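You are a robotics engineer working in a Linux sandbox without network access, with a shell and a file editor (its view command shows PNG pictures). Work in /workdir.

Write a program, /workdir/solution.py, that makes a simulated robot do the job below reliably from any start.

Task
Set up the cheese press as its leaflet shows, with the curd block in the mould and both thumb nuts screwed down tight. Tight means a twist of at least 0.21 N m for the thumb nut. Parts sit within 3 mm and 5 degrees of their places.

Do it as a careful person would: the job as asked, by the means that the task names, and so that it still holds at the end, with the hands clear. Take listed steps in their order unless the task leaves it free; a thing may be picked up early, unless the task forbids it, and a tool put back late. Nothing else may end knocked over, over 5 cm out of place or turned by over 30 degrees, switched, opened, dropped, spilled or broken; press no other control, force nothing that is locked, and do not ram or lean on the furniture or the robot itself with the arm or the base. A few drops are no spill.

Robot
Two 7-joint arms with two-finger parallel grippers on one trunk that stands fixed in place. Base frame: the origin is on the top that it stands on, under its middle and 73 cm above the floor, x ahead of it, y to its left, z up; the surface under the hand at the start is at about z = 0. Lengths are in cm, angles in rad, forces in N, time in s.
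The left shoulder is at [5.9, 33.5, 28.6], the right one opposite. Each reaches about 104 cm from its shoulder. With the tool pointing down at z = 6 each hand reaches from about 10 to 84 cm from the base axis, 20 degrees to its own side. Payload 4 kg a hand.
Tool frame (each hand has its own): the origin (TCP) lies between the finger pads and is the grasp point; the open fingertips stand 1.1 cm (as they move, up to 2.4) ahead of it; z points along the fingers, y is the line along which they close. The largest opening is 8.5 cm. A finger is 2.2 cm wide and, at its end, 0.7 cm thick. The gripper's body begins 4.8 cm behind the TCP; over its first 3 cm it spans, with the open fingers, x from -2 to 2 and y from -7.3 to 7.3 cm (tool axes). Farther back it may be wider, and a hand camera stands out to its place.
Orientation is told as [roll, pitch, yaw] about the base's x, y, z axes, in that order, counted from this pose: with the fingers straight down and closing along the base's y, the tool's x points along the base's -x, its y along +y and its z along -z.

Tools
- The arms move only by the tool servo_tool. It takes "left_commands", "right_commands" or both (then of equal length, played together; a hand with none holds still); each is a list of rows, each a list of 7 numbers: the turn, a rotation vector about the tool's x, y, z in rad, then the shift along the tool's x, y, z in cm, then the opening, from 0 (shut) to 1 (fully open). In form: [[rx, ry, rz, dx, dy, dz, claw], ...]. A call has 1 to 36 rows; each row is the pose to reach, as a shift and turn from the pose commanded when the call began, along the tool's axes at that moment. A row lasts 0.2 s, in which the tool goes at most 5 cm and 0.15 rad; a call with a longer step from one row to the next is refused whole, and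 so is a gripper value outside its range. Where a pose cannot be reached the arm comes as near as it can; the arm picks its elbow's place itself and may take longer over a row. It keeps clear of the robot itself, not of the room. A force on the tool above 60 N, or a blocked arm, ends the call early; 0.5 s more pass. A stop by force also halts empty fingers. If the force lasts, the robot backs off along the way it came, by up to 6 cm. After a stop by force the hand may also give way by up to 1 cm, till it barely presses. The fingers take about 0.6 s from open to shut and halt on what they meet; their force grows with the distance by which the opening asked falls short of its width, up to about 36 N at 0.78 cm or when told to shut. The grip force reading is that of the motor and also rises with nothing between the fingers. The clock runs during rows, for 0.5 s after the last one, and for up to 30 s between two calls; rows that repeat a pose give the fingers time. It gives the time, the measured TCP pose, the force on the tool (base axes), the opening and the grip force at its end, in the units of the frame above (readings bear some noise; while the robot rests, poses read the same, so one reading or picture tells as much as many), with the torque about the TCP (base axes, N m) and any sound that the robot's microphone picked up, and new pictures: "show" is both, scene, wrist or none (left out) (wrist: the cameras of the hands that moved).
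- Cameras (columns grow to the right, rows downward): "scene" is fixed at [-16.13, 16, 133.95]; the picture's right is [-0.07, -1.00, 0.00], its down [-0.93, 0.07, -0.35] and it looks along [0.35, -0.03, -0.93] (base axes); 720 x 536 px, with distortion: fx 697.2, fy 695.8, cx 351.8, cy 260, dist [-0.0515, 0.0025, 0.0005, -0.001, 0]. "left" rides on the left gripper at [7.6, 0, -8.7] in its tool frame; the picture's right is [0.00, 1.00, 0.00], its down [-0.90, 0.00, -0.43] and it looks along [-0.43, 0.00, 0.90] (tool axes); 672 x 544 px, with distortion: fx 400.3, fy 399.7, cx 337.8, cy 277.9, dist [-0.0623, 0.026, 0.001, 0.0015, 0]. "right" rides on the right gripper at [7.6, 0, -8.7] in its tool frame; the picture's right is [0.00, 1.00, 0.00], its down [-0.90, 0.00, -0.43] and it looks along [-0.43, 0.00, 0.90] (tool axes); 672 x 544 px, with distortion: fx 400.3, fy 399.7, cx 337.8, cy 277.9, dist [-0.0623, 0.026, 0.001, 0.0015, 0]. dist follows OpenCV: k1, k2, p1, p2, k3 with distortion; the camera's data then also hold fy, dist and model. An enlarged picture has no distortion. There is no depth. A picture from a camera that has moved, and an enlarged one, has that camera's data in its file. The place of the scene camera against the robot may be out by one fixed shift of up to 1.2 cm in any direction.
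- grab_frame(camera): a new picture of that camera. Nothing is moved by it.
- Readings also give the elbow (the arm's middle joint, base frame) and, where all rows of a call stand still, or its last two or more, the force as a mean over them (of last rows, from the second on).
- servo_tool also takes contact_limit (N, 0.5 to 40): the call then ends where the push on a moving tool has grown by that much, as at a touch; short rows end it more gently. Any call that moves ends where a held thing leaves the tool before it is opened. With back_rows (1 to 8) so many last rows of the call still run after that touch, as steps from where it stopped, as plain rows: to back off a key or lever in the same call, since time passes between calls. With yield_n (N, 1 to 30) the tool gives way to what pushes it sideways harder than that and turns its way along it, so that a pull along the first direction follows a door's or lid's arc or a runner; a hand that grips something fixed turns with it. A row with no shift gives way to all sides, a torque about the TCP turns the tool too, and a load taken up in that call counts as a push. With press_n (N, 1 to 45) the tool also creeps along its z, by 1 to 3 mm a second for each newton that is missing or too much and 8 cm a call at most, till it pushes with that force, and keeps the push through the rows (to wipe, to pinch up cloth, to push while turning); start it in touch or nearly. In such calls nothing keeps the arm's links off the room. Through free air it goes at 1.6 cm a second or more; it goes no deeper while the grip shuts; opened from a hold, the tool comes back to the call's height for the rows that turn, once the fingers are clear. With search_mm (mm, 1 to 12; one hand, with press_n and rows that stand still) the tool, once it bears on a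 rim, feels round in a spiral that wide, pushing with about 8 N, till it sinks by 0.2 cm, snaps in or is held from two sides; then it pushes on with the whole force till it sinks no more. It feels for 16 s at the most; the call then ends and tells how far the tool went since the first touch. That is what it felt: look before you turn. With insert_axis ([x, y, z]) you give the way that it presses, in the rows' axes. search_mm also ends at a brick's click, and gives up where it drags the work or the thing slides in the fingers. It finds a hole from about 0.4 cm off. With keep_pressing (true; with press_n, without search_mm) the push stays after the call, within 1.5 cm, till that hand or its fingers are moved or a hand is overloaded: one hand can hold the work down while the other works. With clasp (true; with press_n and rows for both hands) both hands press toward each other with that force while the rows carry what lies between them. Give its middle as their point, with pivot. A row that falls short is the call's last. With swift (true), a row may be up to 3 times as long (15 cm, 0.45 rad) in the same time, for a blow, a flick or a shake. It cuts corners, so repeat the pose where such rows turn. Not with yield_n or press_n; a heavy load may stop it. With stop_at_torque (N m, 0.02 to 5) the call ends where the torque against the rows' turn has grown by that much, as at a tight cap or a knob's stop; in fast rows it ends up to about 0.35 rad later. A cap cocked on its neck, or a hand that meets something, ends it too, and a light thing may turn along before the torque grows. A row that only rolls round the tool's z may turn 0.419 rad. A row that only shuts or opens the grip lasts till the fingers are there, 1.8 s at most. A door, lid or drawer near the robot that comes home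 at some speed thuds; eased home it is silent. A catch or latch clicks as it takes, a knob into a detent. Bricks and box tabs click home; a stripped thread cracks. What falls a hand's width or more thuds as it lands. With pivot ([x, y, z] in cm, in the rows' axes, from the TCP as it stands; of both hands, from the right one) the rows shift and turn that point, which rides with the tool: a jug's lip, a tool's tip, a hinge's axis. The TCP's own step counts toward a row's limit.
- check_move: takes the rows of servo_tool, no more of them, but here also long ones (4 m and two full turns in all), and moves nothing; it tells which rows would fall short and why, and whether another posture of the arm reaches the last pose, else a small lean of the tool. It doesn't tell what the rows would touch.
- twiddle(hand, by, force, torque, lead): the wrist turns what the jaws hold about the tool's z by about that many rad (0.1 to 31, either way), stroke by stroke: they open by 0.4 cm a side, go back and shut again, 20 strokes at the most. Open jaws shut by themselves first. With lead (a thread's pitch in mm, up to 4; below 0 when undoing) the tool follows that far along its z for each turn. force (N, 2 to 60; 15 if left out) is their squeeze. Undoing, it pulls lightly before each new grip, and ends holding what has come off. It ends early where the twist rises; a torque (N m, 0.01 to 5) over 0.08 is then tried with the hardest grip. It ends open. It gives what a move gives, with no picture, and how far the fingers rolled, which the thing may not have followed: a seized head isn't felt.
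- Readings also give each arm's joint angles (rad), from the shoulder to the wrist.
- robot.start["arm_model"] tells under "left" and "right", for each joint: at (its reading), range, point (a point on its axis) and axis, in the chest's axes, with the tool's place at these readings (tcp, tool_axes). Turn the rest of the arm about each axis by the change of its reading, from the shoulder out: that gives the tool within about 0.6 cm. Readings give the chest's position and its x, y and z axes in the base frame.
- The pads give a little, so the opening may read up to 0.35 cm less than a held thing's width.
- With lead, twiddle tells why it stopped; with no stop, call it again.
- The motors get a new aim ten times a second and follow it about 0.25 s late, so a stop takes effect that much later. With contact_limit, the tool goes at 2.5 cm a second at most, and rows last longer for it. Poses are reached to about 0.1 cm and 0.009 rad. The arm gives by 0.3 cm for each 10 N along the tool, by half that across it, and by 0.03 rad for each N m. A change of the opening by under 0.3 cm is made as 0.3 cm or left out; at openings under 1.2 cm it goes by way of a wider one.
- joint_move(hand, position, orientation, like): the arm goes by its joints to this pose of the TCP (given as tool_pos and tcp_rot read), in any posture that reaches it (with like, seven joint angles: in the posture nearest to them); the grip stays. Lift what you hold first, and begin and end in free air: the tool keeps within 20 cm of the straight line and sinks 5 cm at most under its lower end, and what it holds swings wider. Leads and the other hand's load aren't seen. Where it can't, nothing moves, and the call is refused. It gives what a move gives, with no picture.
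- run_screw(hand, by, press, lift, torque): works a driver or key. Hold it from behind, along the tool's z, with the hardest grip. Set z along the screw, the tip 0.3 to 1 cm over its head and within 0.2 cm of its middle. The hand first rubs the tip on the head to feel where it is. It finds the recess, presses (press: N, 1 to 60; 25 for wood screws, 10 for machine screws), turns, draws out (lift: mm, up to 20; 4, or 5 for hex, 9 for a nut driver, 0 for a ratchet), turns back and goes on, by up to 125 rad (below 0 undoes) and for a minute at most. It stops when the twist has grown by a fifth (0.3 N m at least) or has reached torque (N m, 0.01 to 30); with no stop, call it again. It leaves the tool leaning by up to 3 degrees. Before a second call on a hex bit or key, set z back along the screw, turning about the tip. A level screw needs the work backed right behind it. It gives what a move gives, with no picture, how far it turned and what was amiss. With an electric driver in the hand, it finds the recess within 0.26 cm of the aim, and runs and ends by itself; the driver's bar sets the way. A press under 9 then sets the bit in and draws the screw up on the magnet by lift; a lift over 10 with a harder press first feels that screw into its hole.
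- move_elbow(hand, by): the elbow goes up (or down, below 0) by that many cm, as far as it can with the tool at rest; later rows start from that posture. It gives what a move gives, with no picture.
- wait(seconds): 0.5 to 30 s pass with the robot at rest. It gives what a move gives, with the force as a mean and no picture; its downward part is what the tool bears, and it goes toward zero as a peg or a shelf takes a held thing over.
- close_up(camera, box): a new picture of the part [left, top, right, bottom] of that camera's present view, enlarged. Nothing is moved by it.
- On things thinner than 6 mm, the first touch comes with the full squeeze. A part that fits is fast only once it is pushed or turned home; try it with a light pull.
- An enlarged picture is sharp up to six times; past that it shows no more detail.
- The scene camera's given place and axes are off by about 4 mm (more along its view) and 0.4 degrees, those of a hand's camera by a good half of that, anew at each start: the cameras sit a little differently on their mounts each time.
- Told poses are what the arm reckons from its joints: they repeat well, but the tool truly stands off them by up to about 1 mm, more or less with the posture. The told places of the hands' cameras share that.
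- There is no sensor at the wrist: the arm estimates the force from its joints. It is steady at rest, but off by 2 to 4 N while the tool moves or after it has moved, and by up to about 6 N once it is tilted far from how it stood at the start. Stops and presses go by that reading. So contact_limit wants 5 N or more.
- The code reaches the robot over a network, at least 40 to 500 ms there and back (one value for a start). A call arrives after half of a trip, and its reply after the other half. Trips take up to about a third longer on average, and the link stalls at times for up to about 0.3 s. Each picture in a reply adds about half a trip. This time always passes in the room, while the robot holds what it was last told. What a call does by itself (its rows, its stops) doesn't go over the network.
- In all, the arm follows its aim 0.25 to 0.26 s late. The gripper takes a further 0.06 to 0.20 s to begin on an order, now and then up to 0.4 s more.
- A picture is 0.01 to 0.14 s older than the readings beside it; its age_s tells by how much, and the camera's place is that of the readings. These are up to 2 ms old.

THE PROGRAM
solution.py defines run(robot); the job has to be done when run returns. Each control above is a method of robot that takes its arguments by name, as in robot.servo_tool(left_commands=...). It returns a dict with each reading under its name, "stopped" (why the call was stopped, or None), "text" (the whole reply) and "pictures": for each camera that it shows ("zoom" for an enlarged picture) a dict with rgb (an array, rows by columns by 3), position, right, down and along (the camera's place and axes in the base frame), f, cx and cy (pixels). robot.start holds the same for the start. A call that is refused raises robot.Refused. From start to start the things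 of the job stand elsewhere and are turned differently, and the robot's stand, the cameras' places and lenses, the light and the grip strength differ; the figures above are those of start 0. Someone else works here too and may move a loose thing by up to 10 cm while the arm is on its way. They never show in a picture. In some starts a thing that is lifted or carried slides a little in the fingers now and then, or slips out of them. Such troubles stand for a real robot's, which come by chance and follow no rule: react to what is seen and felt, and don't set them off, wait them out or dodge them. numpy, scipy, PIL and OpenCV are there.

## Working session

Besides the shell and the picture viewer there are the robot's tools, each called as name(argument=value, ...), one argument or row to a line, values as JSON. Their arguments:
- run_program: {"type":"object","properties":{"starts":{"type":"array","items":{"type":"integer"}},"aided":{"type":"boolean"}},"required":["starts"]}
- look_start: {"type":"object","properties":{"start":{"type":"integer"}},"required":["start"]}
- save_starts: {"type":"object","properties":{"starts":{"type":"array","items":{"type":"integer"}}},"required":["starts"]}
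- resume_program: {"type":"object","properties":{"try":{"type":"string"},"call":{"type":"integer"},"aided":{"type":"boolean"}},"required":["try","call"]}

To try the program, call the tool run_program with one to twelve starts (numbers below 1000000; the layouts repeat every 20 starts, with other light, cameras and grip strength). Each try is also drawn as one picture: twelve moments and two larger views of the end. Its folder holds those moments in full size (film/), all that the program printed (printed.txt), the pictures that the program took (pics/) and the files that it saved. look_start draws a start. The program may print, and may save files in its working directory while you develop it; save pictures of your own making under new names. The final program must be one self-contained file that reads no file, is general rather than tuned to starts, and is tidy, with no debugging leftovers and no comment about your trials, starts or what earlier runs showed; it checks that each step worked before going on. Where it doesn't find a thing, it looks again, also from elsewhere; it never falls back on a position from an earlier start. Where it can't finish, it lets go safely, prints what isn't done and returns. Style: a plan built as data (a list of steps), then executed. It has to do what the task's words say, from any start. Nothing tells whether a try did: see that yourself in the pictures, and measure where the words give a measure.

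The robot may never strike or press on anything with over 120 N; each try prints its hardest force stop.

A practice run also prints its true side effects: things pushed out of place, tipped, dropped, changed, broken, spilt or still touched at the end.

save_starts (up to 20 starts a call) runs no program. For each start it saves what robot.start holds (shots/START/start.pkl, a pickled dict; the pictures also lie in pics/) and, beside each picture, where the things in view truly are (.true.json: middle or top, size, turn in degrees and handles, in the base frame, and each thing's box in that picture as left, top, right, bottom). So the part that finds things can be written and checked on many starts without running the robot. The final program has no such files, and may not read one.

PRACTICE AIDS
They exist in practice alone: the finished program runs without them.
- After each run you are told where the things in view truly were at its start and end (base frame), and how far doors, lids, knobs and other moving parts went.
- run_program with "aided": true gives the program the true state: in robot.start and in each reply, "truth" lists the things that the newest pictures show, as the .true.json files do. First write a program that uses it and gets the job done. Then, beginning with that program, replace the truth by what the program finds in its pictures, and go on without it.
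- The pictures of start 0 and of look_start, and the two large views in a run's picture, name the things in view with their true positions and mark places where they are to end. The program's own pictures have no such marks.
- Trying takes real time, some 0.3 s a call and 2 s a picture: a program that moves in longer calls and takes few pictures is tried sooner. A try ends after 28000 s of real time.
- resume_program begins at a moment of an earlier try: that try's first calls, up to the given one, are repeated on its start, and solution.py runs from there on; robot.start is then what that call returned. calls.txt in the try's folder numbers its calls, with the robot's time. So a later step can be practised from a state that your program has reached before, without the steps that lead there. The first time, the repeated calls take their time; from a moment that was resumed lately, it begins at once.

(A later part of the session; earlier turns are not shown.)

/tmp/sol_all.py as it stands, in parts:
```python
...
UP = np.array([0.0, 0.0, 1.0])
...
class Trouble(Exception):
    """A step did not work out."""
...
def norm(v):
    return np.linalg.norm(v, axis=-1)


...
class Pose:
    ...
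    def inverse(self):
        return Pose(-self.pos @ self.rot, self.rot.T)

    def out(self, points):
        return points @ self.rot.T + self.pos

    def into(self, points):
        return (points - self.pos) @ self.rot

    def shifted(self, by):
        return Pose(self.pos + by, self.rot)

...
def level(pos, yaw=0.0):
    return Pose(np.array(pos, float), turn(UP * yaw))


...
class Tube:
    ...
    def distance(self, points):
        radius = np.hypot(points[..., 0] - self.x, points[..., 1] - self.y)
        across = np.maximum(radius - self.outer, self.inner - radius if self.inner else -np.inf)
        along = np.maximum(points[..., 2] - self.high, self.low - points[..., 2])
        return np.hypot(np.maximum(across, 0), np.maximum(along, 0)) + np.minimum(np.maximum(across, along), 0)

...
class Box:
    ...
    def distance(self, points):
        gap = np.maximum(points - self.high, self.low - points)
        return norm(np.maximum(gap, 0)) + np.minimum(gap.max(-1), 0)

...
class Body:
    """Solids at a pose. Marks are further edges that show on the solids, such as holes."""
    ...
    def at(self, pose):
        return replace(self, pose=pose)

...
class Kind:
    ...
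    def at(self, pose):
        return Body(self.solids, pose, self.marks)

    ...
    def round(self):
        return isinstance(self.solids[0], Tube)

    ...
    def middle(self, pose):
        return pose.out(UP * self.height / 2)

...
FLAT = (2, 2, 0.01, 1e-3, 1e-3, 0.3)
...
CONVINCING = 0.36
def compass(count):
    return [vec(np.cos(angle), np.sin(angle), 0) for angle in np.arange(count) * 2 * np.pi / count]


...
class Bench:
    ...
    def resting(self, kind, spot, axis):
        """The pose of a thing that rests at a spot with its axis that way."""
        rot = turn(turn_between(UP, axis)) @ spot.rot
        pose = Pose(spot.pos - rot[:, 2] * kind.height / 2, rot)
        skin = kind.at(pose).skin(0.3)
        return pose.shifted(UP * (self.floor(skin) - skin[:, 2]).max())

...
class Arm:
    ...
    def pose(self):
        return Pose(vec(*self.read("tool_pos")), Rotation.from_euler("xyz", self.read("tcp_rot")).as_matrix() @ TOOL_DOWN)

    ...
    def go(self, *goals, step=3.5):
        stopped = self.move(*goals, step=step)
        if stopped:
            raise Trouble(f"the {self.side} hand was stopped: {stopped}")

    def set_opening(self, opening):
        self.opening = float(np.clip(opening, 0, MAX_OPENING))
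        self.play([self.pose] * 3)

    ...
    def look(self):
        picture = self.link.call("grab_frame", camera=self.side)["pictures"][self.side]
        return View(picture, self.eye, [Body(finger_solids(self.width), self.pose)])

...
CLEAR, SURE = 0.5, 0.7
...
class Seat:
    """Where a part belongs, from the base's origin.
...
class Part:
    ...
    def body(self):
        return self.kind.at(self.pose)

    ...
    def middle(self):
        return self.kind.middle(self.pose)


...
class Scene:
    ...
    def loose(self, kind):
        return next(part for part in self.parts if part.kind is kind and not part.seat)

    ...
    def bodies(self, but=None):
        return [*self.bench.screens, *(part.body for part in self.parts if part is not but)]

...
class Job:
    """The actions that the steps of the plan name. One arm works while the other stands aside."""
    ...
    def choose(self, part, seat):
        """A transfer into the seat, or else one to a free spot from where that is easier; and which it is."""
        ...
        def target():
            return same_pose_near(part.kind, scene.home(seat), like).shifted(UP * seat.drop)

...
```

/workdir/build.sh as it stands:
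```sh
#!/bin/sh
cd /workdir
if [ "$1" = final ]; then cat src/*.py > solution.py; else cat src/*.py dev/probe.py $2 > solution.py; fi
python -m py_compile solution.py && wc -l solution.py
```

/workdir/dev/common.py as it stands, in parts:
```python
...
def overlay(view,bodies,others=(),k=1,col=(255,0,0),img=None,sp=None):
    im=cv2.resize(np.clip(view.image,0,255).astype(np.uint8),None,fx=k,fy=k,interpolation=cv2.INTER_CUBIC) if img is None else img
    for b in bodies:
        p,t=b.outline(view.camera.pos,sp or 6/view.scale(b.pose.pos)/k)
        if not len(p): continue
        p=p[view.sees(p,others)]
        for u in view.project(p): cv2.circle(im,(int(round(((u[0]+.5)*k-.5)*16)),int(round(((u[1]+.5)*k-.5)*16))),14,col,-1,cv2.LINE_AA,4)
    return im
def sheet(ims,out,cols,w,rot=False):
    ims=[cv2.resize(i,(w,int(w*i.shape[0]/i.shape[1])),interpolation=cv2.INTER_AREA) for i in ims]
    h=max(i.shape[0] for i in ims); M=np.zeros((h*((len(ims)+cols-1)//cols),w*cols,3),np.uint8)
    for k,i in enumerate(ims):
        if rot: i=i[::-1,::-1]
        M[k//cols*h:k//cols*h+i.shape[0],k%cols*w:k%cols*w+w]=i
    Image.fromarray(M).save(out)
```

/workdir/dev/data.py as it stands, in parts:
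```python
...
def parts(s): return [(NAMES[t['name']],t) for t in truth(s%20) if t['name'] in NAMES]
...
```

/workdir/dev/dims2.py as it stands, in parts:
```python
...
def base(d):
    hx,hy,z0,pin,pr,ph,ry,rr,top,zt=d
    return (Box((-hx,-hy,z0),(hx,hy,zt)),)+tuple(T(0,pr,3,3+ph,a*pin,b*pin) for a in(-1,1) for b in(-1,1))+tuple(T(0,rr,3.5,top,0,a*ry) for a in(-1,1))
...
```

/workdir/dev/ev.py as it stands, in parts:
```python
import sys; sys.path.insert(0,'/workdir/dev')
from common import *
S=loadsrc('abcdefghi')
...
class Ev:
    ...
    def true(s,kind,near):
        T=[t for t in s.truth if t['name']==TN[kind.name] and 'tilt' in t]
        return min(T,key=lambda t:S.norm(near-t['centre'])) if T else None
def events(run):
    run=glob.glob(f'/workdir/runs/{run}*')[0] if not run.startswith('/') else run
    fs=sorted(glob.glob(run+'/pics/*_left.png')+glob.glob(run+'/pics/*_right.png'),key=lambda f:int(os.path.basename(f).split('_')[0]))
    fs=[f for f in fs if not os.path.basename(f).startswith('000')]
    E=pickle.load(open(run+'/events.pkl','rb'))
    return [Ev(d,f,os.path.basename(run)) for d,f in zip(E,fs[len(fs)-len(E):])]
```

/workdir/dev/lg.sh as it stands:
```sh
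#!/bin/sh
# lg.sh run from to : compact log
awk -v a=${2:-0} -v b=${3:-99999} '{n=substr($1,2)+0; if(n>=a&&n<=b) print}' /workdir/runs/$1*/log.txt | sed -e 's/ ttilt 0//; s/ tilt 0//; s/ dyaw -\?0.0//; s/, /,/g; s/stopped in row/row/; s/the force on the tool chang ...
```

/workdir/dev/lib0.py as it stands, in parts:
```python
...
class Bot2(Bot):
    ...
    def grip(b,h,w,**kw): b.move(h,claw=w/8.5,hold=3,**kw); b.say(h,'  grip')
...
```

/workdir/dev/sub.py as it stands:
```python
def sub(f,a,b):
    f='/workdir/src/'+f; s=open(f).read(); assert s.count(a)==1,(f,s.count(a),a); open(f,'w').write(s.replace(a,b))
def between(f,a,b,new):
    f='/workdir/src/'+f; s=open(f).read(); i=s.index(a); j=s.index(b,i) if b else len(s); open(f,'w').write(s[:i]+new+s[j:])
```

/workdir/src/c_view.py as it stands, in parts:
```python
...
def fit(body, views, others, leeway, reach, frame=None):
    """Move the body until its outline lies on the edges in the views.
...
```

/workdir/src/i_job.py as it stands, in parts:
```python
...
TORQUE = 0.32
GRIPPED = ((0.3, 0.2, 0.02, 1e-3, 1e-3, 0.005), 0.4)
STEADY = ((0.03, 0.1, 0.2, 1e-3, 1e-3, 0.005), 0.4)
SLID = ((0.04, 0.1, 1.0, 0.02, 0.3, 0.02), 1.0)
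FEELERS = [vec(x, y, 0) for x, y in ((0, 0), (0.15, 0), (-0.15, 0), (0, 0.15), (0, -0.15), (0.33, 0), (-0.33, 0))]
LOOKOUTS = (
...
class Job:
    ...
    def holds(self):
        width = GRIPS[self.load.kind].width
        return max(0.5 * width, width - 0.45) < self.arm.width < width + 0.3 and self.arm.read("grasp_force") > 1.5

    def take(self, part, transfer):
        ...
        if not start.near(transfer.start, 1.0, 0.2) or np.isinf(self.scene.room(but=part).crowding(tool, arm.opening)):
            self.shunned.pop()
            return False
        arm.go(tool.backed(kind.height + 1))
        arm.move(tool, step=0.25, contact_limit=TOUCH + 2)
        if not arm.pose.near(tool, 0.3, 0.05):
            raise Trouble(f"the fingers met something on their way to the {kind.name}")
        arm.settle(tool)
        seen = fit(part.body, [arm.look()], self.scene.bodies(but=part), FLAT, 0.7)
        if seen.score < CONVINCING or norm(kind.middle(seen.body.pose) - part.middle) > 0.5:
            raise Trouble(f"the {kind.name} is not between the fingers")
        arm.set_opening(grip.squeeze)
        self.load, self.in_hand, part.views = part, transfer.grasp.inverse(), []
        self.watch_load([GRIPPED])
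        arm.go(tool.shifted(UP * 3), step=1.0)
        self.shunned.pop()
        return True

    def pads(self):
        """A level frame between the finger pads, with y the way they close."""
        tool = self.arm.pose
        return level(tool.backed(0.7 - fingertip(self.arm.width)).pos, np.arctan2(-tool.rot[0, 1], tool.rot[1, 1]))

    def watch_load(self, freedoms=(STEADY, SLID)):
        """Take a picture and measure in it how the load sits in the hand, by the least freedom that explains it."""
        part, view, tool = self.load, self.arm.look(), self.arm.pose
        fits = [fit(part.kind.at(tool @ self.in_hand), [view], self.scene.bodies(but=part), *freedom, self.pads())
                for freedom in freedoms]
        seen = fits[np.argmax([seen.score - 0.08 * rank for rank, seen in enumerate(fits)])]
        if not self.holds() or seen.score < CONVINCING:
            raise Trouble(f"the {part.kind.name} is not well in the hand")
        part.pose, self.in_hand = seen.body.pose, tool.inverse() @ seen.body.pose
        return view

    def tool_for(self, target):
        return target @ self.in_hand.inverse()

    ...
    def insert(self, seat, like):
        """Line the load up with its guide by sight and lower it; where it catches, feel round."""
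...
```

```bash
cd /workdir && python - <<'E'
import sys; sys.path.insert(0,'/workdir/dev')
from sub import *
sub('i_job.py','''GRIPPED = ((0.3, 0.2, 0.02, 1e-3, 1e-3, 0.005), 0.4)
STEADY = ((0.03, 0.1, 0.2, 1e-3, 1e-3, 0.005), 0.4)
SLID = ((0.04, 0.1, 1.0, 0.02, 0.3, 0.02), 1.0)
''','''STEADY = (0.005, 0.1, 0.2, 1e-4, 1e-4, 0.005)
SLID = (0.02, 0.1, 1.0, 0.02, 0.3, 0.02)
''')
between('i_job.py','    def watch_load(','    def tool_for','''    def watch_load(self):
        """Take a picture and measure in it whether, and how, the load has slid in the hand."""
        part, view, tool = self.load, self.arm.look(), self.arm.pose
        steady, slid = (fit(part.kind.at(tool @ self.in_hand), [view], self.scene.bodies(but=part), leeway, reach, self.pads())
                        for leeway, reach in ((STEADY, 0.4), (SLID, 1.0)))
        seen = slid if slid.score > steady.score + 0.1 else steady
        if not self.holds() or seen.score < CONVINCING:
            raise Trouble(f"the {part.kind.name} has slipped")
        part.pose, self.in_hand = seen.body.pose, tool.inverse() @ seen.body.pose
        return view

''')
between('i_job.py','        seen = fit(part.body, [arm.look()]','        arm.go(tool.shifted(UP * 3)','''        seen = fit(part.body, [arm.look()], self.scene.bodies(but=part), FLAT, 0.5)
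        shift = kind.middle(seen.body.pose) - part.middle
        if seen.score < CONVINCING or norm(shift) > 0.5:
            raise Trouble(f"the {kind.name} is not between the fingers")
        arm.set_opening(grip.squeeze)
        shift = shift * (seen.score > CLEAR) + tool.pos - arm.pose.pos
        self.load, self.in_hand, part.views = part, transfer.grasp.inverse().shifted(shift @ tool.rot * (1, 0, 1)), []
        if not self.holds():
            raise Trouble(f"the {kind.name} was not gripped well")
''')
E
./build.sh; dev/lg.sh 023_start19 640 730 | grep -v "base \[\|seated"
```

```text
1558 solution.py
[642 t1552]   load collar at [31.5,32.1,2.2] tilt 90 err [-0.12,-0.09,0.03] ttilt 90 0.88/50/0.22
[643 t1554]  take True w 2.28 24.5 0.89/98/0.01 j3 -0.066
[646 t1556]   load collar at [31.6,32.2,5.2] tilt 90 err [-0.11,-0.03,-0.0] ttilt 89 0.84/51/0.01 0.88/52/0.01
[648 t1560]   lower left 0.02 F [-0.8,0.4,0.6]
[650 t1564] CHOOSE collar left cost 3.9 yaw 135>135 lean 35>35 to [32.0,31.7,2.2] RELAY
[653 t1596]   follow True collar at [31.7,31.9,2.2] tilt 90 err [0.09,-0.17,0.09] ttilt 90 0.76/68/0.34 0.76/68/0.00 +18
[659 t1603]   load collar at [31.6,31.9,2.3] tilt 90 err [0.09,-0.13,0.05] ttilt 90 0.86/42/0.08
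[660 t1605]  take True w 2.23 24.2 0.86/106/0.02 j3 -0.073
[663 t1607]   load collar at [31.5,32.2,5.2] tilt 90 err [0.07,-0.24,0.08] ttilt 89 0.81/44/0.02 0.89/45/0.02
[666 t1612]   lower left -0.03 F [0.7,1.1,0.9]
[668 t1616] CHOOSE collar left cost 4.0 yaw 135>135 lean 36>35 to [32.0,31.7,2.2] RELAY
[671 t1646]   follow True collar at [31.6,32.2,2.2] tilt 90 err [0.05,-0.11,0.1] ttilt 90 0.80/64/0.07 0.80/64/0.00 +18
[677 t1653]   load collar at [31.5,32.1,2.2] tilt 90 err [0.01,-0.15,0.1] ttilt 91 0.88/43/0.05
[678 t1655]  take True w 2.21 24.8 0.89/106/0.06 j3 -0.073
[681 t1657]   load collar at [31.6,32.1,5.2] tilt 90 err [-0.02,-0.19,0.11] ttilt 91 0.95/42/0.05 0.95/42/0.05
[684 t1662]   lower left 0.03 F [-0.6,1.7,-0.1]
[686 t1666] CHOOSE collar left cost 3.9 yaw 135>135 lean 35>35 to [32.0,31.7,2.2] RELAY
[688 t1696]   follow True collar at [31.6,32.2,2.2] tilt 90 err [0.05,-0.19,0.1] ttilt 90 0.77/66/0.17 0.78/64/0.00 +18
[694 t1703]   load collar at [31.4,32.3,2.2] tilt 90 err [-0.12,-0.01,0.01] ttilt 90 0.94/50/0.22
[695 t1704]  take True w 2.28 24.5 0.86/100/0.03 j3 -0.072
[698 t1706]   load collar at [31.6,32.2,5.2] tilt 90 err [-0.15,-0.0,0.03] ttilt 90 0.94/49/0.02 0.94/50/0.03
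[701 t1712]   lower left 0.01 F [-0.7,1.7,0.0]
[703 t1715] CHOOSE collar left cost 3.9 yaw 135>135 lean 35>35 to [32.0,31.7,2.2] RELAY
[706 t1746]   follow True collar at [31.7,32.0,2.2] tilt 90 err [0.04,-0.13,0.1] ttilt 90 0.83/66/0.32 0.83/66/0.00 +18
[712 t1754]   load collar at [31.7,32.0,2.2] tilt 90 err [0.03,-0.13,0.12] ttilt 89 0.95/42/0.06
[713 t1756]  take True w 2.21 25.4 0.90/105/0.04 j3 -0.072
[716 t1758]   load collar at [31.5,32.2,5.2] tilt 90 err [0.04,-0.1,0.04] ttilt 90 0.93/42/0.02 0.95/42/0.01
[719 t1763]   lower left -0.05 F [-0.9,0.8,1.3]
[722 t1768]  hand freed
```

```bash
cd /workdir && cat > dev/t_tip.py <<'E'
import sys; sys.path.insert(0,'/workdir/dev')
from ev import *
import time,copy
E=events('023_start19')
st=pickle.load(open(glob.glob('/workdir/shots/19/start.pkl')[0],'rb'))
class R: start=st; Refused=Exception
def job_at(e):
    j=S.Job(R); j.scene=copy.deepcopy(e.scene); j.scene.base=j.scene.parts[0]
    for p,q in zip(j.scene.parts,e.scene.parts): p.kind=q.kind
    j.scene.base.pose=S.level((40.5,4,1)); j.scene.rests=[S.Body(S.BAR_RESTS,S.level((25.5,4,2.2)))]
    return j
seats={S.COLLAR:S.Seat(15.1,S.ROD_TOP,y=7.2,drop=.2),S.NUT:S.Seat(17.05,S.ROD_TOP,y=7.2),S.BLOCK:S.Seat(9.5,10.7,S.LID,play=.05),S.LID:S.Seat(7.9,9.5,S.MOULD),S.CURD:S.Seat(3.9,9.5,S.MOULD,drop=3.),S.MOULD:S.Seat(3.9,5.8,S.STAND),S.STAND:S.Seat(3.4,4.8,S.DISH),S.DISH:S.Seat(3,3.8)}
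D=lambda x:int(round(np.degrees(x)))
rng=np.random.default_rng(0)
for name in sys.argv[1:]:
    k=getattr(S,name); e=[e for e in E if e.load and e.load.kind is k][0]
    for trial in range(6):
        j=job_at(e); part=j.scene.loose(k)
        ax=-S.UP if trial==5 else S.compass(12)[rng.integers(12)]
        while True:
            spot=S.level((rng.uniform(18,52),rng.uniform(-20,35),1))
            if min(b.distance(spot.pos+S.UP) for b in j.scene.bodies(but=part)+j.scene.rests)>k.radius+2: break
        part.pose=j.scene.bench.resting(k,spot,ax); out=[]; t0=time.time()
        for n in range(5):
            try: T,direct=j.choose(part,seats[k])
            except S.Trouble as t: out.append('FAIL'); break
            a,b=T.start@T.grasp,T.target@T.grasp
            out.append(f"{T.arm.side[0]}{T.cost:.1f} {180-D(a.tilt)}>{180-D(b.tilt)} tilt{D(T.target.tilt)}"+' HOME'*direct)
            if direct: break
            part.pose=T.target
        print(name,spot.pos[:2].round(0),ax.round(1),out,f'{time.time()-t0:.0f}s',flush=True)
E
ls shots | head -30 | tr '\n' ' '; nohup python dev/t_tip.py COLLAR NUT BLOCK LID CURD MOULD STAND DISH > /tmp/tip.txt 2>&1 &
```

```text
0 1 10 11 12 13 14 15 16 17 18 19 2 3 4 5 6 7 8 9 
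```

run_program(
  starts=[0,19,1,11],
  aided=true,
)

```text
start 0: the program ran to its end; ended at 1253 s after 391 calls; force stops 0; side effects: none; picture: runs/024_start0/film.png
truly, at the start (base frame, cm): whey dish middle [46.8, 36.3, 1.9], turned 77.0 degrees; draining stand middle [25.3, 31.6, 2.2], turned 148.0 degrees; cheese mould middle [45.5, -1.5, 3.8], turned -90.0 degrees; curd block middle [40.2, -13.9, 3.0], turned -169.0 degrees; mould lid middle [36.5, -1.5, 2.4], turned -90.0 degrees; pressing block middle [57.5, -15.8, 1.9], turned -104.0 degrees; cross bar middle [25.5, 14.0, 3.0], turned -90.0 degrees; spacer collar middle [13.6, -1.1, 0.6], turned 30.0 degrees; spacer collar middle [29.5, -6.5, 1.6], turned -90.0 degrees; thumb nut middle [17.3, -6.8, 0.8], turned 125.0 degrees; thumb nut middle [18.9, -13.8, 0.8], turned 45.0 degrees; cheese press leaflet middle [64.5, 14.0, 13.3], turned -90.0 degrees; cheese press base middle [40.5, 14.0, 10.3], turned -90.0 degrees; blue work board middle [37.0, 14.0, 1.1], turned -90.0 degrees; lid middle [66.5, 56.0, 16.7], turned -90.0 degrees; teal t-shirt middle [38.8, -31.1, 3.2], its own corners (two of the hem, then the upper outer ends) [[30.9, -31.5, 0.1], [38.1, -30.7, 0.1], [43.7, -40.9, 0.1], [33.3, -23.4, 0.1]], the middle of its top edge [47.2, -33.3, 0.5], 20% lying open
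truly, at the end (base frame, cm): whey dish middle [40.5, 14.0, 4.8], turned 31.0 degrees; draining stand middle [40.5, 14.0, 5.5], turned 29.0 degrees; cheese mould middle [40.5, 14.0, 7.6], turned -76.0 degrees; curd block middle [40.6, 14.0, 6.8], turned -153.0 degrees; mould lid middle [40.5, 14.1, 10.2], turned -59.0 degrees; pressing block middle [40.5, 14.0, 12.4], turned -34.0 degrees; cross bar middle [40.4, 14.0, 15.2], turned -90.0 degrees; spacer collar middle [40.5, 21.3, 16.6], turned 29.0 degrees; spacer collar middle [40.4, 6.9, 16.7], turned -34.0 degrees; thumb nut middle [40.5, 6.8, 18.0], turned 109.0 degrees; thumb nut middle [40.5, 21.2, 17.9], turned 153.0 degrees; teal t-shirt middle [38.8, -31.1, 3.2], its own corners (two of the hem, then the upper outer ends) [[30.9, -31.5, 0.1], [38.1, -30.7, 0.1], [43.7, -40.9, 0.1], [33.3, -23.4, 0.1]], the middle of its top edge [47.2, -33.3, 0.5], 20% lying open; red napkin middle [36.5, 64.8, 1.7], its own corners [[34.4, 75.2, 0.1], [27.2, 63.5, 0.5], [35.6, 50.4, 2.6], [46.7, 70.4, 0.1]], 35% lying open; lid middle [66.5, 56.0, 16.7], turned -90.0 degrees; lid middle [66.5, -43.0, 16.7], turned -90.0 degrees; lid middle [66.5, -28.0, 16.7], turned -90.0 degrees
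The cheese press is set up and both thumb nuts are tight.

start 19: the program ran to its end; ended at 1218 s after 393 calls; force stops 0; side effects: none; picture: runs/024_start19/film.png
truly, at the start (base frame, cm): whey dish middle [43.5, 21.7, 1.9], turned -57.0 degrees; draining stand middle [22.4, 22.9, 2.2], turned 149.0 degrees; cheese mould middle [48.6, -11.3, 3.8], turned -96.0 degrees; curd block middle [47.6, -22.6, 3.0], turned -74.0 degrees; mould lid middle [36.5, -11.5, 2.4], turned -90.0 degrees; pressing block middle [39.0, -22.4, 3.0], turned -36.0 degrees; cross bar middle [25.5, 4.0, 3.0], turned -90.0 degrees; spacer collar middle [21.3, -9.5, 1.6], turned -14.0 degrees; spacer collar middle [31.6, -17.8, 1.6], turned 168.0 degrees; thumb nut middle [15.5, -17.2, 0.8], turned 98.0 degrees; thumb nut middle [15.9, -27.2, 0.8], turned -149.0 degrees; cheese press base middle [40.5, 4.0, 10.3], turned -90.0 degrees; cheese press leaflet middle [64.5, 4.0, 13.3], turned -90.0 degrees; blue work board middle [37.0, 4.0, 1.1], turned -90.0 degrees; lid middle [66.5, -38.0, 16.7], turned -90.0 degrees; teal t-shirt middle [38.8, -41.0, 3.2], its own corners (two of the hem, then the upper outer ends) [[30.9, -41.5, 0.1], [38.1, -40.7, 0.1], [43.7, -50.9, 0.1], [33.3, -33.4, 0.1]], the middle of its top edge [47.2, -43.3, 0.5], 20% lying open
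truly, at the end (base frame, cm): whey dish middle [40.7, 4.0, 4.8], turned -42.0 degrees; draining stand middle [40.6, 4.0, 5.5], turned 119.0 degrees; cheese mould middle [40.7, 4.0, 7.6], turned -80.0 degrees; mould lid middle [40.8, 4.0, 10.2], turned -57.0 degrees; pressing block middle [40.7, 4.0, 12.4], turned 79.0 degrees; cross bar middle [40.5, 4.1, 15.2], turned -90.0 degrees; spacer collar middle [40.4, -3.2, 16.7], turned -26.0 degrees; spacer collar middle [40.5, 11.3, 16.6], turned 64.0 degrees; thumb nut middle [40.5, -3.2, 18.0], turned 40.0 degrees; thumb nut middle [40.5, 11.2, 17.9], turned -55.0 degrees; teal t-shirt middle [38.8, -41.0, 3.2], its own corners (two of the hem, then the upper outer ends) [[30.9, -41.5, 0.1], [38.1, -40.7, 0.1], [43.7, -50.9, 0.1], [33.3, -33.4, 0.1]], the middle of its top edge [47.2, -43.3, 0.5], 20% lying open; red napkin middle [36.5, 54.8, 1.7], its own corners [[34.4, 65.2, 0.1], [27.1, 53.6, 0.5], [35.6, 40.4, 2.6], [46.7, 60.4, 0.1]], 35% lying open; lid middle [66.5, -38.0, 16.7], turned -90.0 degrees; lid middle [66.5, 61.0, 16.7], turned -90.0 degrees; lid middle [66.5, 46.0, 16.7], turned -90.0 degrees
pressing block over the lid's knob: the right hand was stopped: stopped in row 13 (right hand): the held thing left the tool; the commanded pose is now the measured one
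The cheese press is set up and both thumb nuts are tight.

start 1: the program ran to its end; ended at 1430 s after 513 calls; force stops 0; side effects: none; picture: runs/024_start1/film.png
truly, at the start (base frame, cm): whey dish middle [36.2, 45.7, 1.9], turned -80.0 degrees; draining stand middle [22.6, 44.5, 2.2], turned 66.0 degrees; cheese mould middle [47.9, 7.9, 3.8], turned -56.0 degrees; curd block middle [42.4, -2.8, 3.0], turned -170.0 degrees; mould lid middle [36.5, 8.5, 2.4], turned -90.0 degrees; pressing block middle [34.2, -5.6, 3.0], turned 6.0 degrees; cross bar middle [25.5, 24.0, 3.0], turned -90.0 degrees; spacer collar middle [30.2, 35.3, 1.6], turned -77.0 degrees; spacer collar middle [29.5, 3.5, 1.6], turned -90.0 degrees; thumb nut middle [20.9, 3.3, 1.8], turned -40.0 degrees; thumb nut middle [19.5, -7.3, 0.9], turned 107.0 degrees; cheese press base middle [40.5, 24.0, 10.3], turned -90.0 degrees; blue work board middle [37.0, 24.0, 1.1], turned -90.0 degrees; cheese press leaflet middle [64.5, 24.0, 13.3], turned -90.0 degrees; teal t-shirt middle [38.8, -21.1, 3.2], its own corners (two of the hem, then the upper outer ends) [[30.9, -21.5, 0.1], [38.1, -20.7, 0.1], [43.7, -30.9, 0.1], [33.3, -13.4, 0.1]], the middle of its top edge [47.2, -23.3, 0.5], 20% lying open; lid middle [66.5, -18.0, 16.7], turned -90.0 degrees
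truly, at the end (base frame, cm): whey dish middle [40.5, 23.9, 4.8], turned -126.0 degrees; draining stand middle [40.5, 24.0, 5.5], turned -26.0 degrees; cheese mould middle [40.6, 23.9, 7.6], turned -71.0 degrees; mould lid middle [40.7, 23.9, 10.2], turned -90.0 degrees; pressing block middle [40.6, 23.9, 12.4], turned 35.0 degrees; cross bar middle [40.4, 24.0, 15.2], turned -90.0 degrees; spacer collar middle [40.5, 31.2, 16.6], turned -132.0 degrees; spacer collar middle [40.4, 16.8, 16.7], turned -55.0 degrees; thumb nut middle [40.5, 16.8, 18.0], turned -11.0 degrees; thumb nut middle [40.5, 31.2, 17.9], turned -162.0 degrees; teal t-shirt middle [38.8, -21.1, 3.2], its own corners (two of the hem, then the upper outer ends) [[30.9, -21.5, 0.1], [38.1, -20.7, 0.1], [43.7, -30.9, 0.1], [33.3, -13.4, 0.1]], the middle of its top edge [47.2, -23.3, 0.5], 20% lying open; red napkin middle [36.5, 74.8, 1.7], its own corners [[34.4, 85.2, 0.1], [27.2, 73.5, 0.5], [35.6, 60.4, 2.6], [46.7, 80.4, 0.1]], 35% lying open; lid middle [66.5, 66.0, 16.7], turned -90.0 degrees
whey dish between the pins of the base: the left hand was stopped: stopped in row 4 (left hand): the held thing left the tool; the commanded pose is now the measured one
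curd block into the mould: the curd block was not gripped well
curd block into the mould: the left hand was stopped: stopped in row 5 (left hand): the held thing left the tool; the commanded pose is now the measured one
cross bar over the rods: the base is not where it was
The cheese press is set up and both thumb nuts are tight.

start 11: the program ran to its end; ended at 474 s after 196 calls; force stops 0; side effects: press bar is still touched; picture: runs/024_start11/film.png
truly, at the start (base frame, cm): whey dish middle [34.6, 32.8, 1.9], turned -94.0 degrees; draining stand middle [21.5, 34.4, 2.2], turned -171.0 degrees; cheese mould middle [40.5, -1.5, 3.8], turned -90.0 degrees; curd block middle [49.6, -14.8, 2.7], turned -64.0 degrees; mould lid middle [45.7, 9.0, 2.4], turned -88.0 degrees; pressing block middle [41.5, -11.9, 3.0], turned -44.0 degrees; cross bar middle [20.5, 14.0, 3.0], turned -90.0 degrees; spacer collar middle [10.0, 2.6, 0.6], turned 160.0 degrees; spacer collar middle [25.4, -7.3, 1.6], turned 86.0 degrees; thumb nut middle [16.1, -6.4, 1.8], turned 50.0 degrees; thumb nut middle [12.9, -21.3, 0.8], turned 15.0 degrees; cheese press base middle [35.5, 14.0, 10.3], turned -90.0 degrees; cheese press leaflet middle [59.5, 14.0, 13.3], turned -90.0 degrees; lid middle [61.5, -28.0, 16.7], turned -90.0 degrees; blue work board middle [32.0, 14.0, 1.1], turned -90.0 degrees; glass storage jar middle [61.5, -28.0, 8.2], turned -90.0 degrees
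truly, at the end (base frame, cm): whey dish middle [35.5, 14.0, 4.9], turned -108.0 degrees; draining stand middle [35.6, 13.9, 5.6], turned 159.0 degrees; cheese mould middle [35.7, 14.0, 7.7], turned -83.0 degrees; mould lid middle [35.8, 14.1, 10.3], turned -177.0 degrees; pressing block middle [35.7, 14.0, 12.5], turned -14.0 degrees; cross bar middle [30.0, 58.2, 34.0], turned 90.0 degrees; spacer collar middle [10.0, 2.6, 0.6], turned 160.0 degrees; spacer collar middle [25.4, -7.3, 1.6], turned 86.0 degrees; thumb nut middle [16.1, -6.4, 1.8], turned 50.0 degrees; thumb nut middle [12.9, -21.3, 0.8], turned 15.0 degrees; teal t-shirt middle [33.8, -31.1, 3.2], its own corners (two of the hem, then the upper outer ends) [[25.9, -31.5, 0.1], [33.1, -30.7, 0.1], [38.7, -40.9, 0.1], [28.3, -23.4, 0.1]], the middle of its top edge [42.2, -33.3, 0.5], 20% lying open; red napkin middle [31.5, 64.8, 1.7], its own corners [[29.4, 75.2, 0.1], [22.2, 63.5, 0.5], [30.6, 50.4, 2.6], [41.7, 70.4, 0.1]], 35% lying open; lid middle [61.5, 56.0, 16.7], turned -90.0 degrees; lid middle [61.5, -43.0, 16.7], turned -90.0 degrees; lid middle [61.5, -28.0, 16.7], turned -90.0 degrees; lid middle [61.5, 71.0, 16.7], turned -90.0 degrees
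cross bar over the rods: the cross bar is not where it was
cross bar over the rods: the base is not where it was
cross bar over the rods: there is no place to set the cross bar down
cross bar over the rods: there is no place to set the cross bar down
cross bar over the rods: there is no place to set the cross bar down
cross bar over the rods: there is no place to set the cross bar down
cross bar over the rods: there is no place to set the cross bar down
cross bar over the rods: there is no place to set the cross bar down
While standing clear: there is no place to set the cross bar down
Stopped, as 8 tries failed. Not done: cross bar over the rods; collar onto a rod; collar onto a rod; thumb nut onto a rod; thumb nut onto a rod; run a thumb nut down; run a thumb nut down; tighten both thumb nuts; take the hands clear.
```

```bash
cd /workdir; cat /tmp/tip.txt | cut -c1-150; dev/lg.sh 024_start0 330 400 | grep -v "base \[\|seated"; echo; dev/lg.sh 024_start11 155 196
```

```text
COLLAR [ 27. -18.] [ 0.5 -0.9  0. ] ['r4.3 36>54 tilt0 HOME'] 1s
COLLAR [19. 25.] [-0.9 -0.5  0. ] ['r4.7 0>0 tilt90', 'l4.7 36>54 tilt0 HOME'] 21s
COLLAR [39. 20.] [-0.9 -0.5  0. ] ['l4.7 36>54 tilt0 HOME'] 1s
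COLLAR [36. 31.] [ 0.5 -0.9  0. ] ['r4.7 36>54 tilt0 HOME'] 1s
COLLAR [18. 27.] [0. 1. 0.] ['l5.5 36>54 tilt0 HOME'] 1s
COLLAR [19. 20.] [-0. -0. -1.] ['r3.4 0>0 tilt0 HOME'] 2s
Traceback (most recent call last):
  File "/workdir/dev/t_tip.py", line 16, in <module>
    k=getattr(S,name); e=[e for e in E if e.load and e.load.kind is k][0]
                         ~~~~~~~~~~~~~~~~~~~~~~~~~~~~~~~~~~~~~~~~~~~~~^^^
IndexError: list index out of range
[336 t963]   base  [-0.0,0.06,-7.83] 0.62 0.68/34/0.05
[339 t969]  reach left thumb nut at [40.5,21.3,18.5] err [0.0,0.06,0.04] 0.86/74/0.04
[341 t1021]  twist 13.0 (13.003,False)
[347 t1038]   base  [-0.05,0.1,-7.83] 0.73 0.52/36/0.07
[350 t1043]  reach left thumb nut at [40.5,21.3,18.3] err [-0.04,0.1,0.08] 0.90/73/0.02
[352 t1081]  twist 8.7 (8.692,False)
[357 t1097]   base  [-0.05,0.1,-7.83] 0.87 0.47/38/0.05
[360 t1102]  reach left thumb nut at [40.5,21.3,18.1] err [-0.05,0.1,0.0] 0.61/75/0.05
[367 t1123]   base  [-0.04,0.09,-7.83] 0.86 0.46/37/0.06
[370 t1128]  reach left thumb nut at [40.5,21.3,18.1] err [-0.04,0.09,0.0] 0.63/75/0.06
[371 t1174]   STOP twiddle the twist at the wrist rose to the torque asked for F [1.0,-1.7,-0.5]
[372 t1176]  twist 6.3 (6.056,True)
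[375 t1182]   base  [-0.07,0.04,-7.83] 0.72 0.47/36/0.04
[378 t1187]  reach left thumb nut at [40.4,6.8,18.1] err [-0.07,0.04,0.0] 0.82/73/0.04
[379 t1206]   STOP twiddle the twist at the wrist rose to the torque asked for F [1.1,-1.9,-1.9]
[380 t1208]  twist 6.3 (3.089,True)
[385 t1226]   base  [-0.05,0.07,-7.83] 0.86 0.61/38/0.01
[387 t1230]  reach left thumb nut at [40.4,21.3,18.0] err [-0.05,0.07,0.08] 0.79/76/0.06
[388 t1243]   STOP twiddle the twist at the wrist rose to the torque asked for F [2.9,-2.4,-0.9]
[389 t1244]  twist 6.3 (0.017,True)

[155 t360]   follow False cross bar at [20.2,13.9,1.8] err [-0.33,-0.13,-1.2] 0.46/188/0.40 0.46(0.27)/188/0.40 +30
[155 t360] TROUBLE in take the cross bar is not where it was 
[156 t364]  hand freed
[167 t388]  BASE again base at [35.6,13.9,2.5] err [0.14,-0.09,-7.83] 0.85/1267/0.02 +4
[179 t421]   follow True cross bar at [20.6,13.9,3.0] err [0.11,-0.07,-0.0] 0.45/523/0.54 0.45/523/0.54 +51
[179 t421]  found again cross bar at [20.6,13.9,3.0] err [0.11,-0.07,-0.0]
[179 t421] CHOOSE cross bar left cost 2.2 yaw 90>-90 lean 14>14 to [35.6,13.9,14.6] direct
[185 t449]   follow True cross bar at [20.6,13.9,3.0] err [0.1,-0.08,-0.01] 0.96/210/0.03 0.95(0.64)/742/0.01 +10
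[191 t459]  take True w 3.2 23.8 0.95/196/0.05 j3 -0.771
[194 t468]   load cross bar at [35.7,13.9,24.8] err [-0.05,0.13,0.45] dyaw -0.2 0.66/113/0.47 0.60/125/0.17
[194 t468] TROUBLE in follow_press the base is not where it was 0.00/0/0.00 0.00/0/0.00 0.00/0/0.00 0.00/0/0.00 +1
[194 t468] TROUBLE in free_hand there is no place to set the cross bar down 
[194 t468] TROUBLE in free_hand there is no place to set the cross bar down 
[194 t468] TROUBLE in free_hand there is no place to set the cross bar down 
[194 t468] TROUBLE in free_hand there is no place to set the cross bar down 
[194 t468] TROUBLE in free_hand there is no place to set the cross bar down 
[194 t468] TROUBLE in free_hand there is no place to set the cross bar down 
[194 t468] TROUBLE in free_hand there is no place to set the cross bar down 
```

View /workdir/runs/024_start0/film.png

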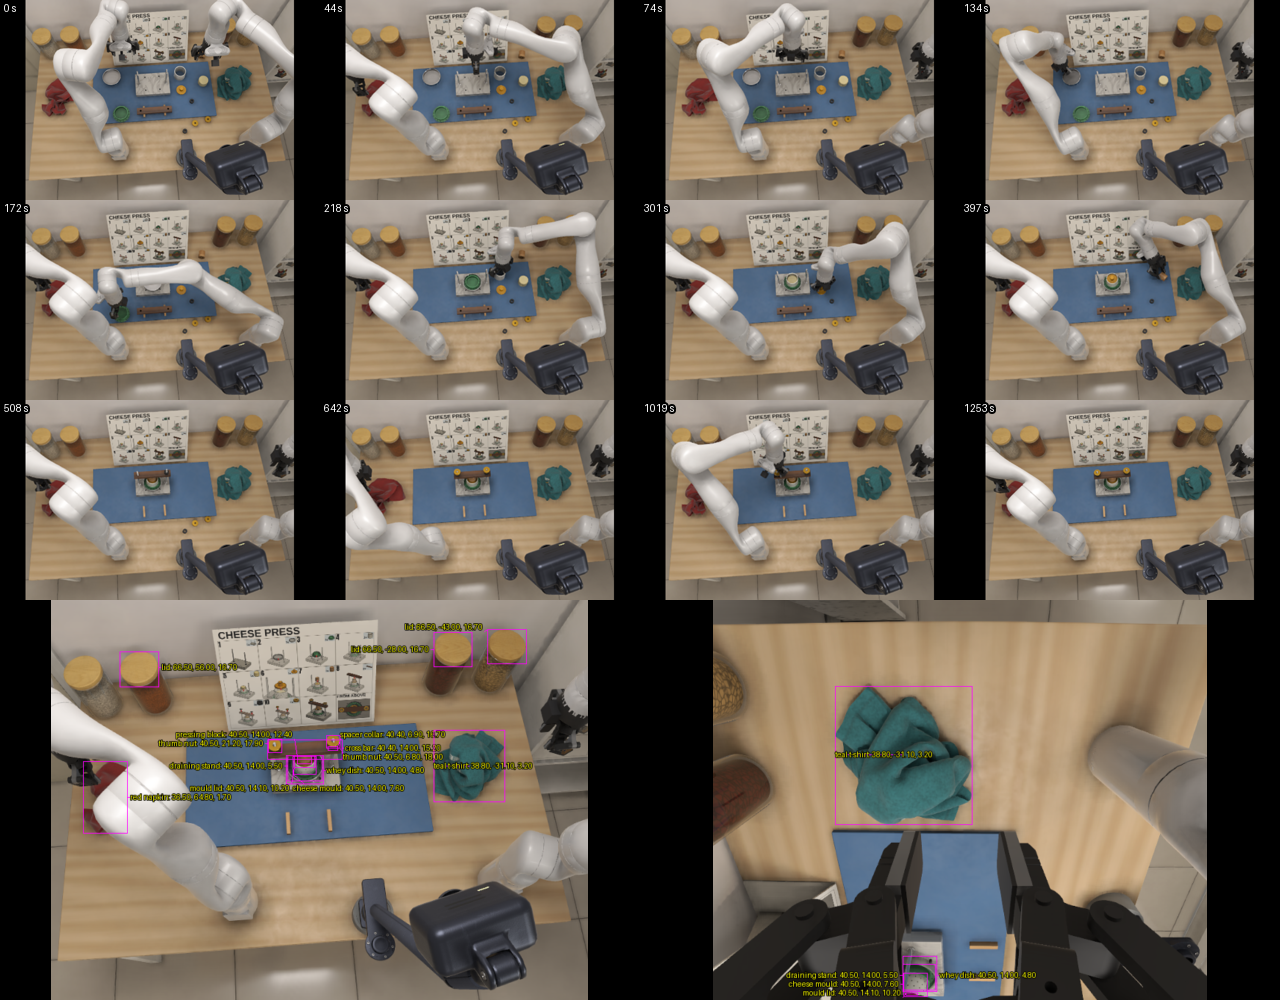

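```bash
cd /workdir && dev/lg.sh 024_start1/ 36 75 2>/dev/null; sed -i 's#runs/\$1\*/log.txt#runs/$1/log.txt#' dev/lg.sh; dev/lg.sh 024_start1 36 60 | grep -v "base \[\|seated"; echo ...;  dev/lg.sh 024_start1 125 215 | grep -v "base \[\|seated"; dev/lg.sh 024_start1 215 330 | grep -B3 -A8 TROUBLE | grep -v "seated"
cat > /tmp/a.py <<'E'
import sys; sys.path.insert(0,'/workdir/dev')
from ev import *
ims=[]
for e in events('/workdir/runs/024_start11'):
    if e.call in (155,185,194):
        b=e.scene.loose(S.BAR); ims.append(overlay(e.view,[b.body,e.scene.base.body]))
sheet(ims,'/tmp/o.png',3,600)
E
python /tmp/a.py
```

```text
[39 t125]   follow True whey dish at [36.1,45.7,1.9] err [-0.13,-0.03,-0.01] 0.60/381/0.08 0.60/381/0.08 +11
[45 t135]   STOP servo_tool row 4 (left hand): the held thing left the tool; the commanded pose is now the  F [0.6,-0.2,-0.5]
[45 t135] TROUBLE in take the left hand was stopped: row 4 (left hand): the held thing left the tool; the commanded pose is now the measured one 0.93/73/0.06 0.66/449/0.0
[47 t138]  hand freed
[56 t156]  BASE again base at [40.4,24.0,2.5] err [-0.14,-0.04,-7.83] 0.78/1236/0.00 +4
...
[125 t292]   load mould at [40.4,23.9,13.6] err [-0.09,-0.04,0.32] ttilt 1 0.61/248/0.03 0.69/246/0.04
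[125 t292]   base  [-0.1,-0.04,-7.83] 0.92 
[128 t300]   STOP servo_tool row 25 (left hand): F [1.1,-1.1,1.5]
[128 t300]   lower left 0.33 F [1.1,-1.1,1.5]
[132 t306]   load mould at [40.4,23.9,13.6] err [-0.06,-0.08,0.31] ttilt 1 0.56/258/0.06 0.69/258/0.05
[132 t306]   base  [-0.08,-0.03,-7.83] 0.89 
[135 t314]   STOP servo_tool row 26 (left hand): F [0.5,-0.9,0.6]
[135 t314]   lower left 0.28 F [0.5,-0.9,0.6]
[136 t314]   load mould at [40.5,23.8,8.0] err [-0.17,-0.08,0.31] 0.45/197/0.05 0.50/204/0.25
[139 t318]   base  [-0.11,-0.06,-7.83] 0.88 
[139 t318]  confirm mould at [40.5,23.8,7.7] err [-0.16,-0.08,-0.01] off [0.16,-0.11,-0.0]
[139 t318] CHOOSE curd block left cost 1.1 yaw 135>135 lean 0>0 to [40.5,23.8,7.9] direct
[142 t325]   follow True curd block at [42.3,-2.8,3.0] err [-0.12,-0.04,0.0] 0.80/151/0.13 0.63/391/0.02 +2
[146 t334]   STOP servo_tool row 3 (left hand): the held thing left the tool; the commanded pose is now the  F [0.7,0.3,0.5]
[146 t334] TROUBLE in take the curd block was not gripped well 0.69/124/0.14 0.91/47/0.05 0.90/231/0.03
[148 t338]  hand freed
[157 t355]  BASE again base at [40.4,24.0,2.5] err [-0.13,-0.02,-7.83] 0.74/1304/0.05 +4
[166 t374]   follow True curd block at [42.2,-2.9,3.0] err [-0.19,-0.06,0.0] 0.75/300/0.11 0.74/300/0.00 +2
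[166 t374]  found again curd block at [42.2,-2.9,3.0] err [-0.19,-0.06,0.0]
[166 t374] CHOOSE curd block left cost 1.3 yaw 105>135 lean 0>0 to [40.5,23.9,7.9] direct
[169 t381]   follow True curd block at [42.2,-2.8,3.0] err [-0.19,-0.05,0.0] 0.78/152/0.03 0.75/452/0.01 +2
[175 t391]  take True w 5.11 3.1 0.75/122/0.20 +2 j3 -0.442
[176 t393]   STOP servo_tool row 5 (left hand): the held thing left the tool; the commanded pose is now the  F [1.8,-0.8,-0.1]
[178 t397]  hand freed
[187 t414]  BASE again base at [40.4,24.0,2.5] err [-0.13,-0.04,-7.83] 0.77/1303/0.02 +4
[196 t434]   follow True curd block at [42.1,-3.1,3.0] err [-0.16,-0.03,0.0] 0.74/298/0.32 0.74/298/0.00 +2
[196 t434]  found again curd block at [42.1,-3.1,3.0] err [-0.16,-0.03,0.0]
[196 t434] CHOOSE curd block left cost 1.3 yaw 105>135 lean 0>0 to [40.5,23.8,7.9] direct
[199 t440]   follow True curd block at [42.1,-3.1,3.0] err [-0.17,-0.02,0.0] 0.77/152/0.02 0.75/450/0.01 +2
[204 t450]  take True w 5.08 2.0 0.79/122/0.21 +2 j3 -0.412
[207 t456]   load curd block at [40.4,23.9,16.6] tilt 2 err [-0.1,-0.03,0.06] 0.45/192/0.20 0.56/188/0.17
[207 t456]   base  [-0.13,-0.03,-7.83] 0.85 
[210 t466]   lower left -0.07 F [1.2,0.4,0.5]
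[211 t466]   load curd block at [40.5,23.8,9.8] err [-0.1,-0.05,-0.02] ttilt 1 0.55/145/0.05 0.44/165/1.07
[214 t470]   base  [-0.11,-0.03,-7.83] 0.89 
[214 t470]  confirm curd block at [40.5,23.9,6.9] err [-0.18,-0.04,-0.0] off [-0.03,0.02,-0.0]
[214 t470] CHOOSE lid left cost 1.5 yaw 135>135 lean 0>0 to [40.6,23.8,9.0] direct
[254 t543]   follow True cross bar at [25.4,24.0,3.0] err [-0.11,0.0,0.0] 0.97/212/0.03 0.78(0.72)/785/0.03 +10
[260 t553]  take True w 3.2 25.1 0.94/306/0.02 j3 -0.435
[263 t557]   load cross bar at [40.3,23.9,24.3] err [-0.11,-0.0,-0.06] dyaw -0.2 0.84/170/0.12 0.88/169/0.11
[263 t557] TROUBLE in follow_press the base is not where it was 0.00/0/0.00 0.00/0/0.00 0.00/0/0.00 0.00/0/0.00 +1
[267 t568]   load cross bar at [40.8,45.9,4.8] err [-0.14,0.05,-0.02] dyaw -0.1 0.83/146/0.22 0.73/165/0.23
[270 t573]   STOP servo_tool row 11 (left hand): F [-0.7,-0.5,0.4]
[270 t573]   lower left 0.39 F [-0.7,-0.5,0.4]
[273 t578]  hand freed
[282 t593]  BASE again base at [40.4,24.0,2.5] err [-0.13,-0.04,-7.83] 0.80/1239/0.02 +4
[291 t613]   follow True cross bar at [41.0,45.8,1.8] err [-0.09,-0.09,-0.0] dyaw -0.2 0.76/487/0.10 0.77(0.65)/487/0.01 +6
[291 t613]  found again cross bar at [41.0,45.8,1.8] err [-0.09,-0.09,-0.0] dyaw -0.2
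[291 t613] CHOOSE cross bar left cost 2.9 yaw -90>90 lean 0>0 to [40.4,24.0,14.6] direct
```

View /tmp/o.png

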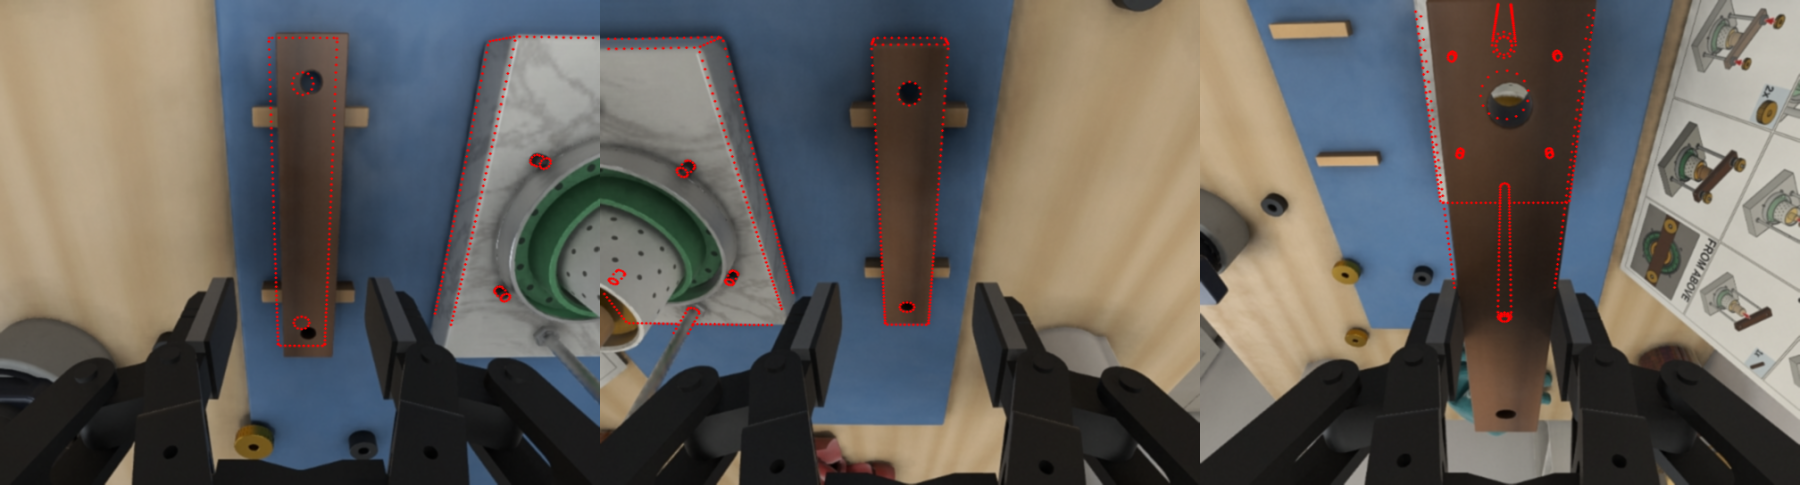

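```bash
cd /workdir && for f in runs/02[2-4]*/log.txt; do echo -n "$f "; awk '/CHOOSE/{c=$4} /take True/{if(c=="curd")printf "%s/%s ", $6,$7} /take True/{if(c=="mould")m=$7} END{print "max",m}' $f; done; dev/lg.sh 024_start1 112 125
cat > /tmp/a.py <<'E'
import sys; sys.path.insert(0,'/workdir/dev')
from ev import *
ims=[]
for e in events('/workdir/runs/024_start1'):
    if 118<e.call<126 or 200<e.call<208:
        p=e.load or e.scene.loose(S.MOULD if e.call<130 else S.CURD); k=p.kind
        t=e.true(k,p.middle); print(e.call,e.by,e.tool.into(np.array(t['centre'])).round(2),e.tool.into(p.middle).round(2),t['tilt'])
        im=overlay(e.view,[p.body],k=2); im=overlay(e.view,[k.at(S.level(np.array(t['centre'])-S.UP*k.height/2))],k=2,col=(0,255,0),img=im)
        ims.append(im[400:,300:1050])
sheet(ims,'/tmp/o.png',4,480)
E
python /tmp/a.py
```

```text
runs/022_start0/log.txt 5.11/3.7 max 36.4
runs/023_start0/log.txt 5.11/4.9 max 35.3
runs/023_start19/log.txt 5.13/4.4 max 24.7
runs/024_start0/log.txt 5.11/5.2 max 35.8
runs/024_start1/log.txt 5.11/3.1 5.08/2.0 max 25.2
runs/024_start11/log.txt 5.12/2.6 max 24.0
runs/024_start19/log.txt 5.13/3.8 max 25.3
[115 t271]  take True w 6.19 25.2 0.66/128/0.17 +2 j3 -0.396
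[118 t278]   load mould at [40.4,23.6,14.0] tilt 1 err [-0.12,-0.09,0.37] 0.51/272/0.17 0.64/245/0.38
[118 t278]   seated True draining stand at [40.5,23.8,5.6] err [-0.15,-0.02,-0.01] 0.78/167/0.02
[118 t278]   base  [-0.1,-0.04,-7.83] 0.84 
[121 t287]   STOP servo_tool row 25 (left hand): F [0.3,0.3,0.6]
[121 t287]   lower left 0.36 F [0.3,0.3,0.6]
[125 t292]   load mould at [40.4,23.9,13.6] err [-0.09,-0.04,0.32] ttilt 1 0.61/248/0.03 0.69/246/0.04
[125 t292]   seated True draining stand at [40.5,23.8,5.6] err [-0.15,-0.08,-0.01] 0.74/177/0.04
[125 t292]   base  [-0.1,-0.04,-7.83] 0.92 
125 watch_load [ 0.07 -0.02  2.68] [0.03 0.1  2.34] 1
202 take [ 0.04 -0.16  2.94] [0.02 0.01 2.94] 0
207 watch_load [0.01 0.01 2.95] [ 0.04 -0.    2.93] 0
```

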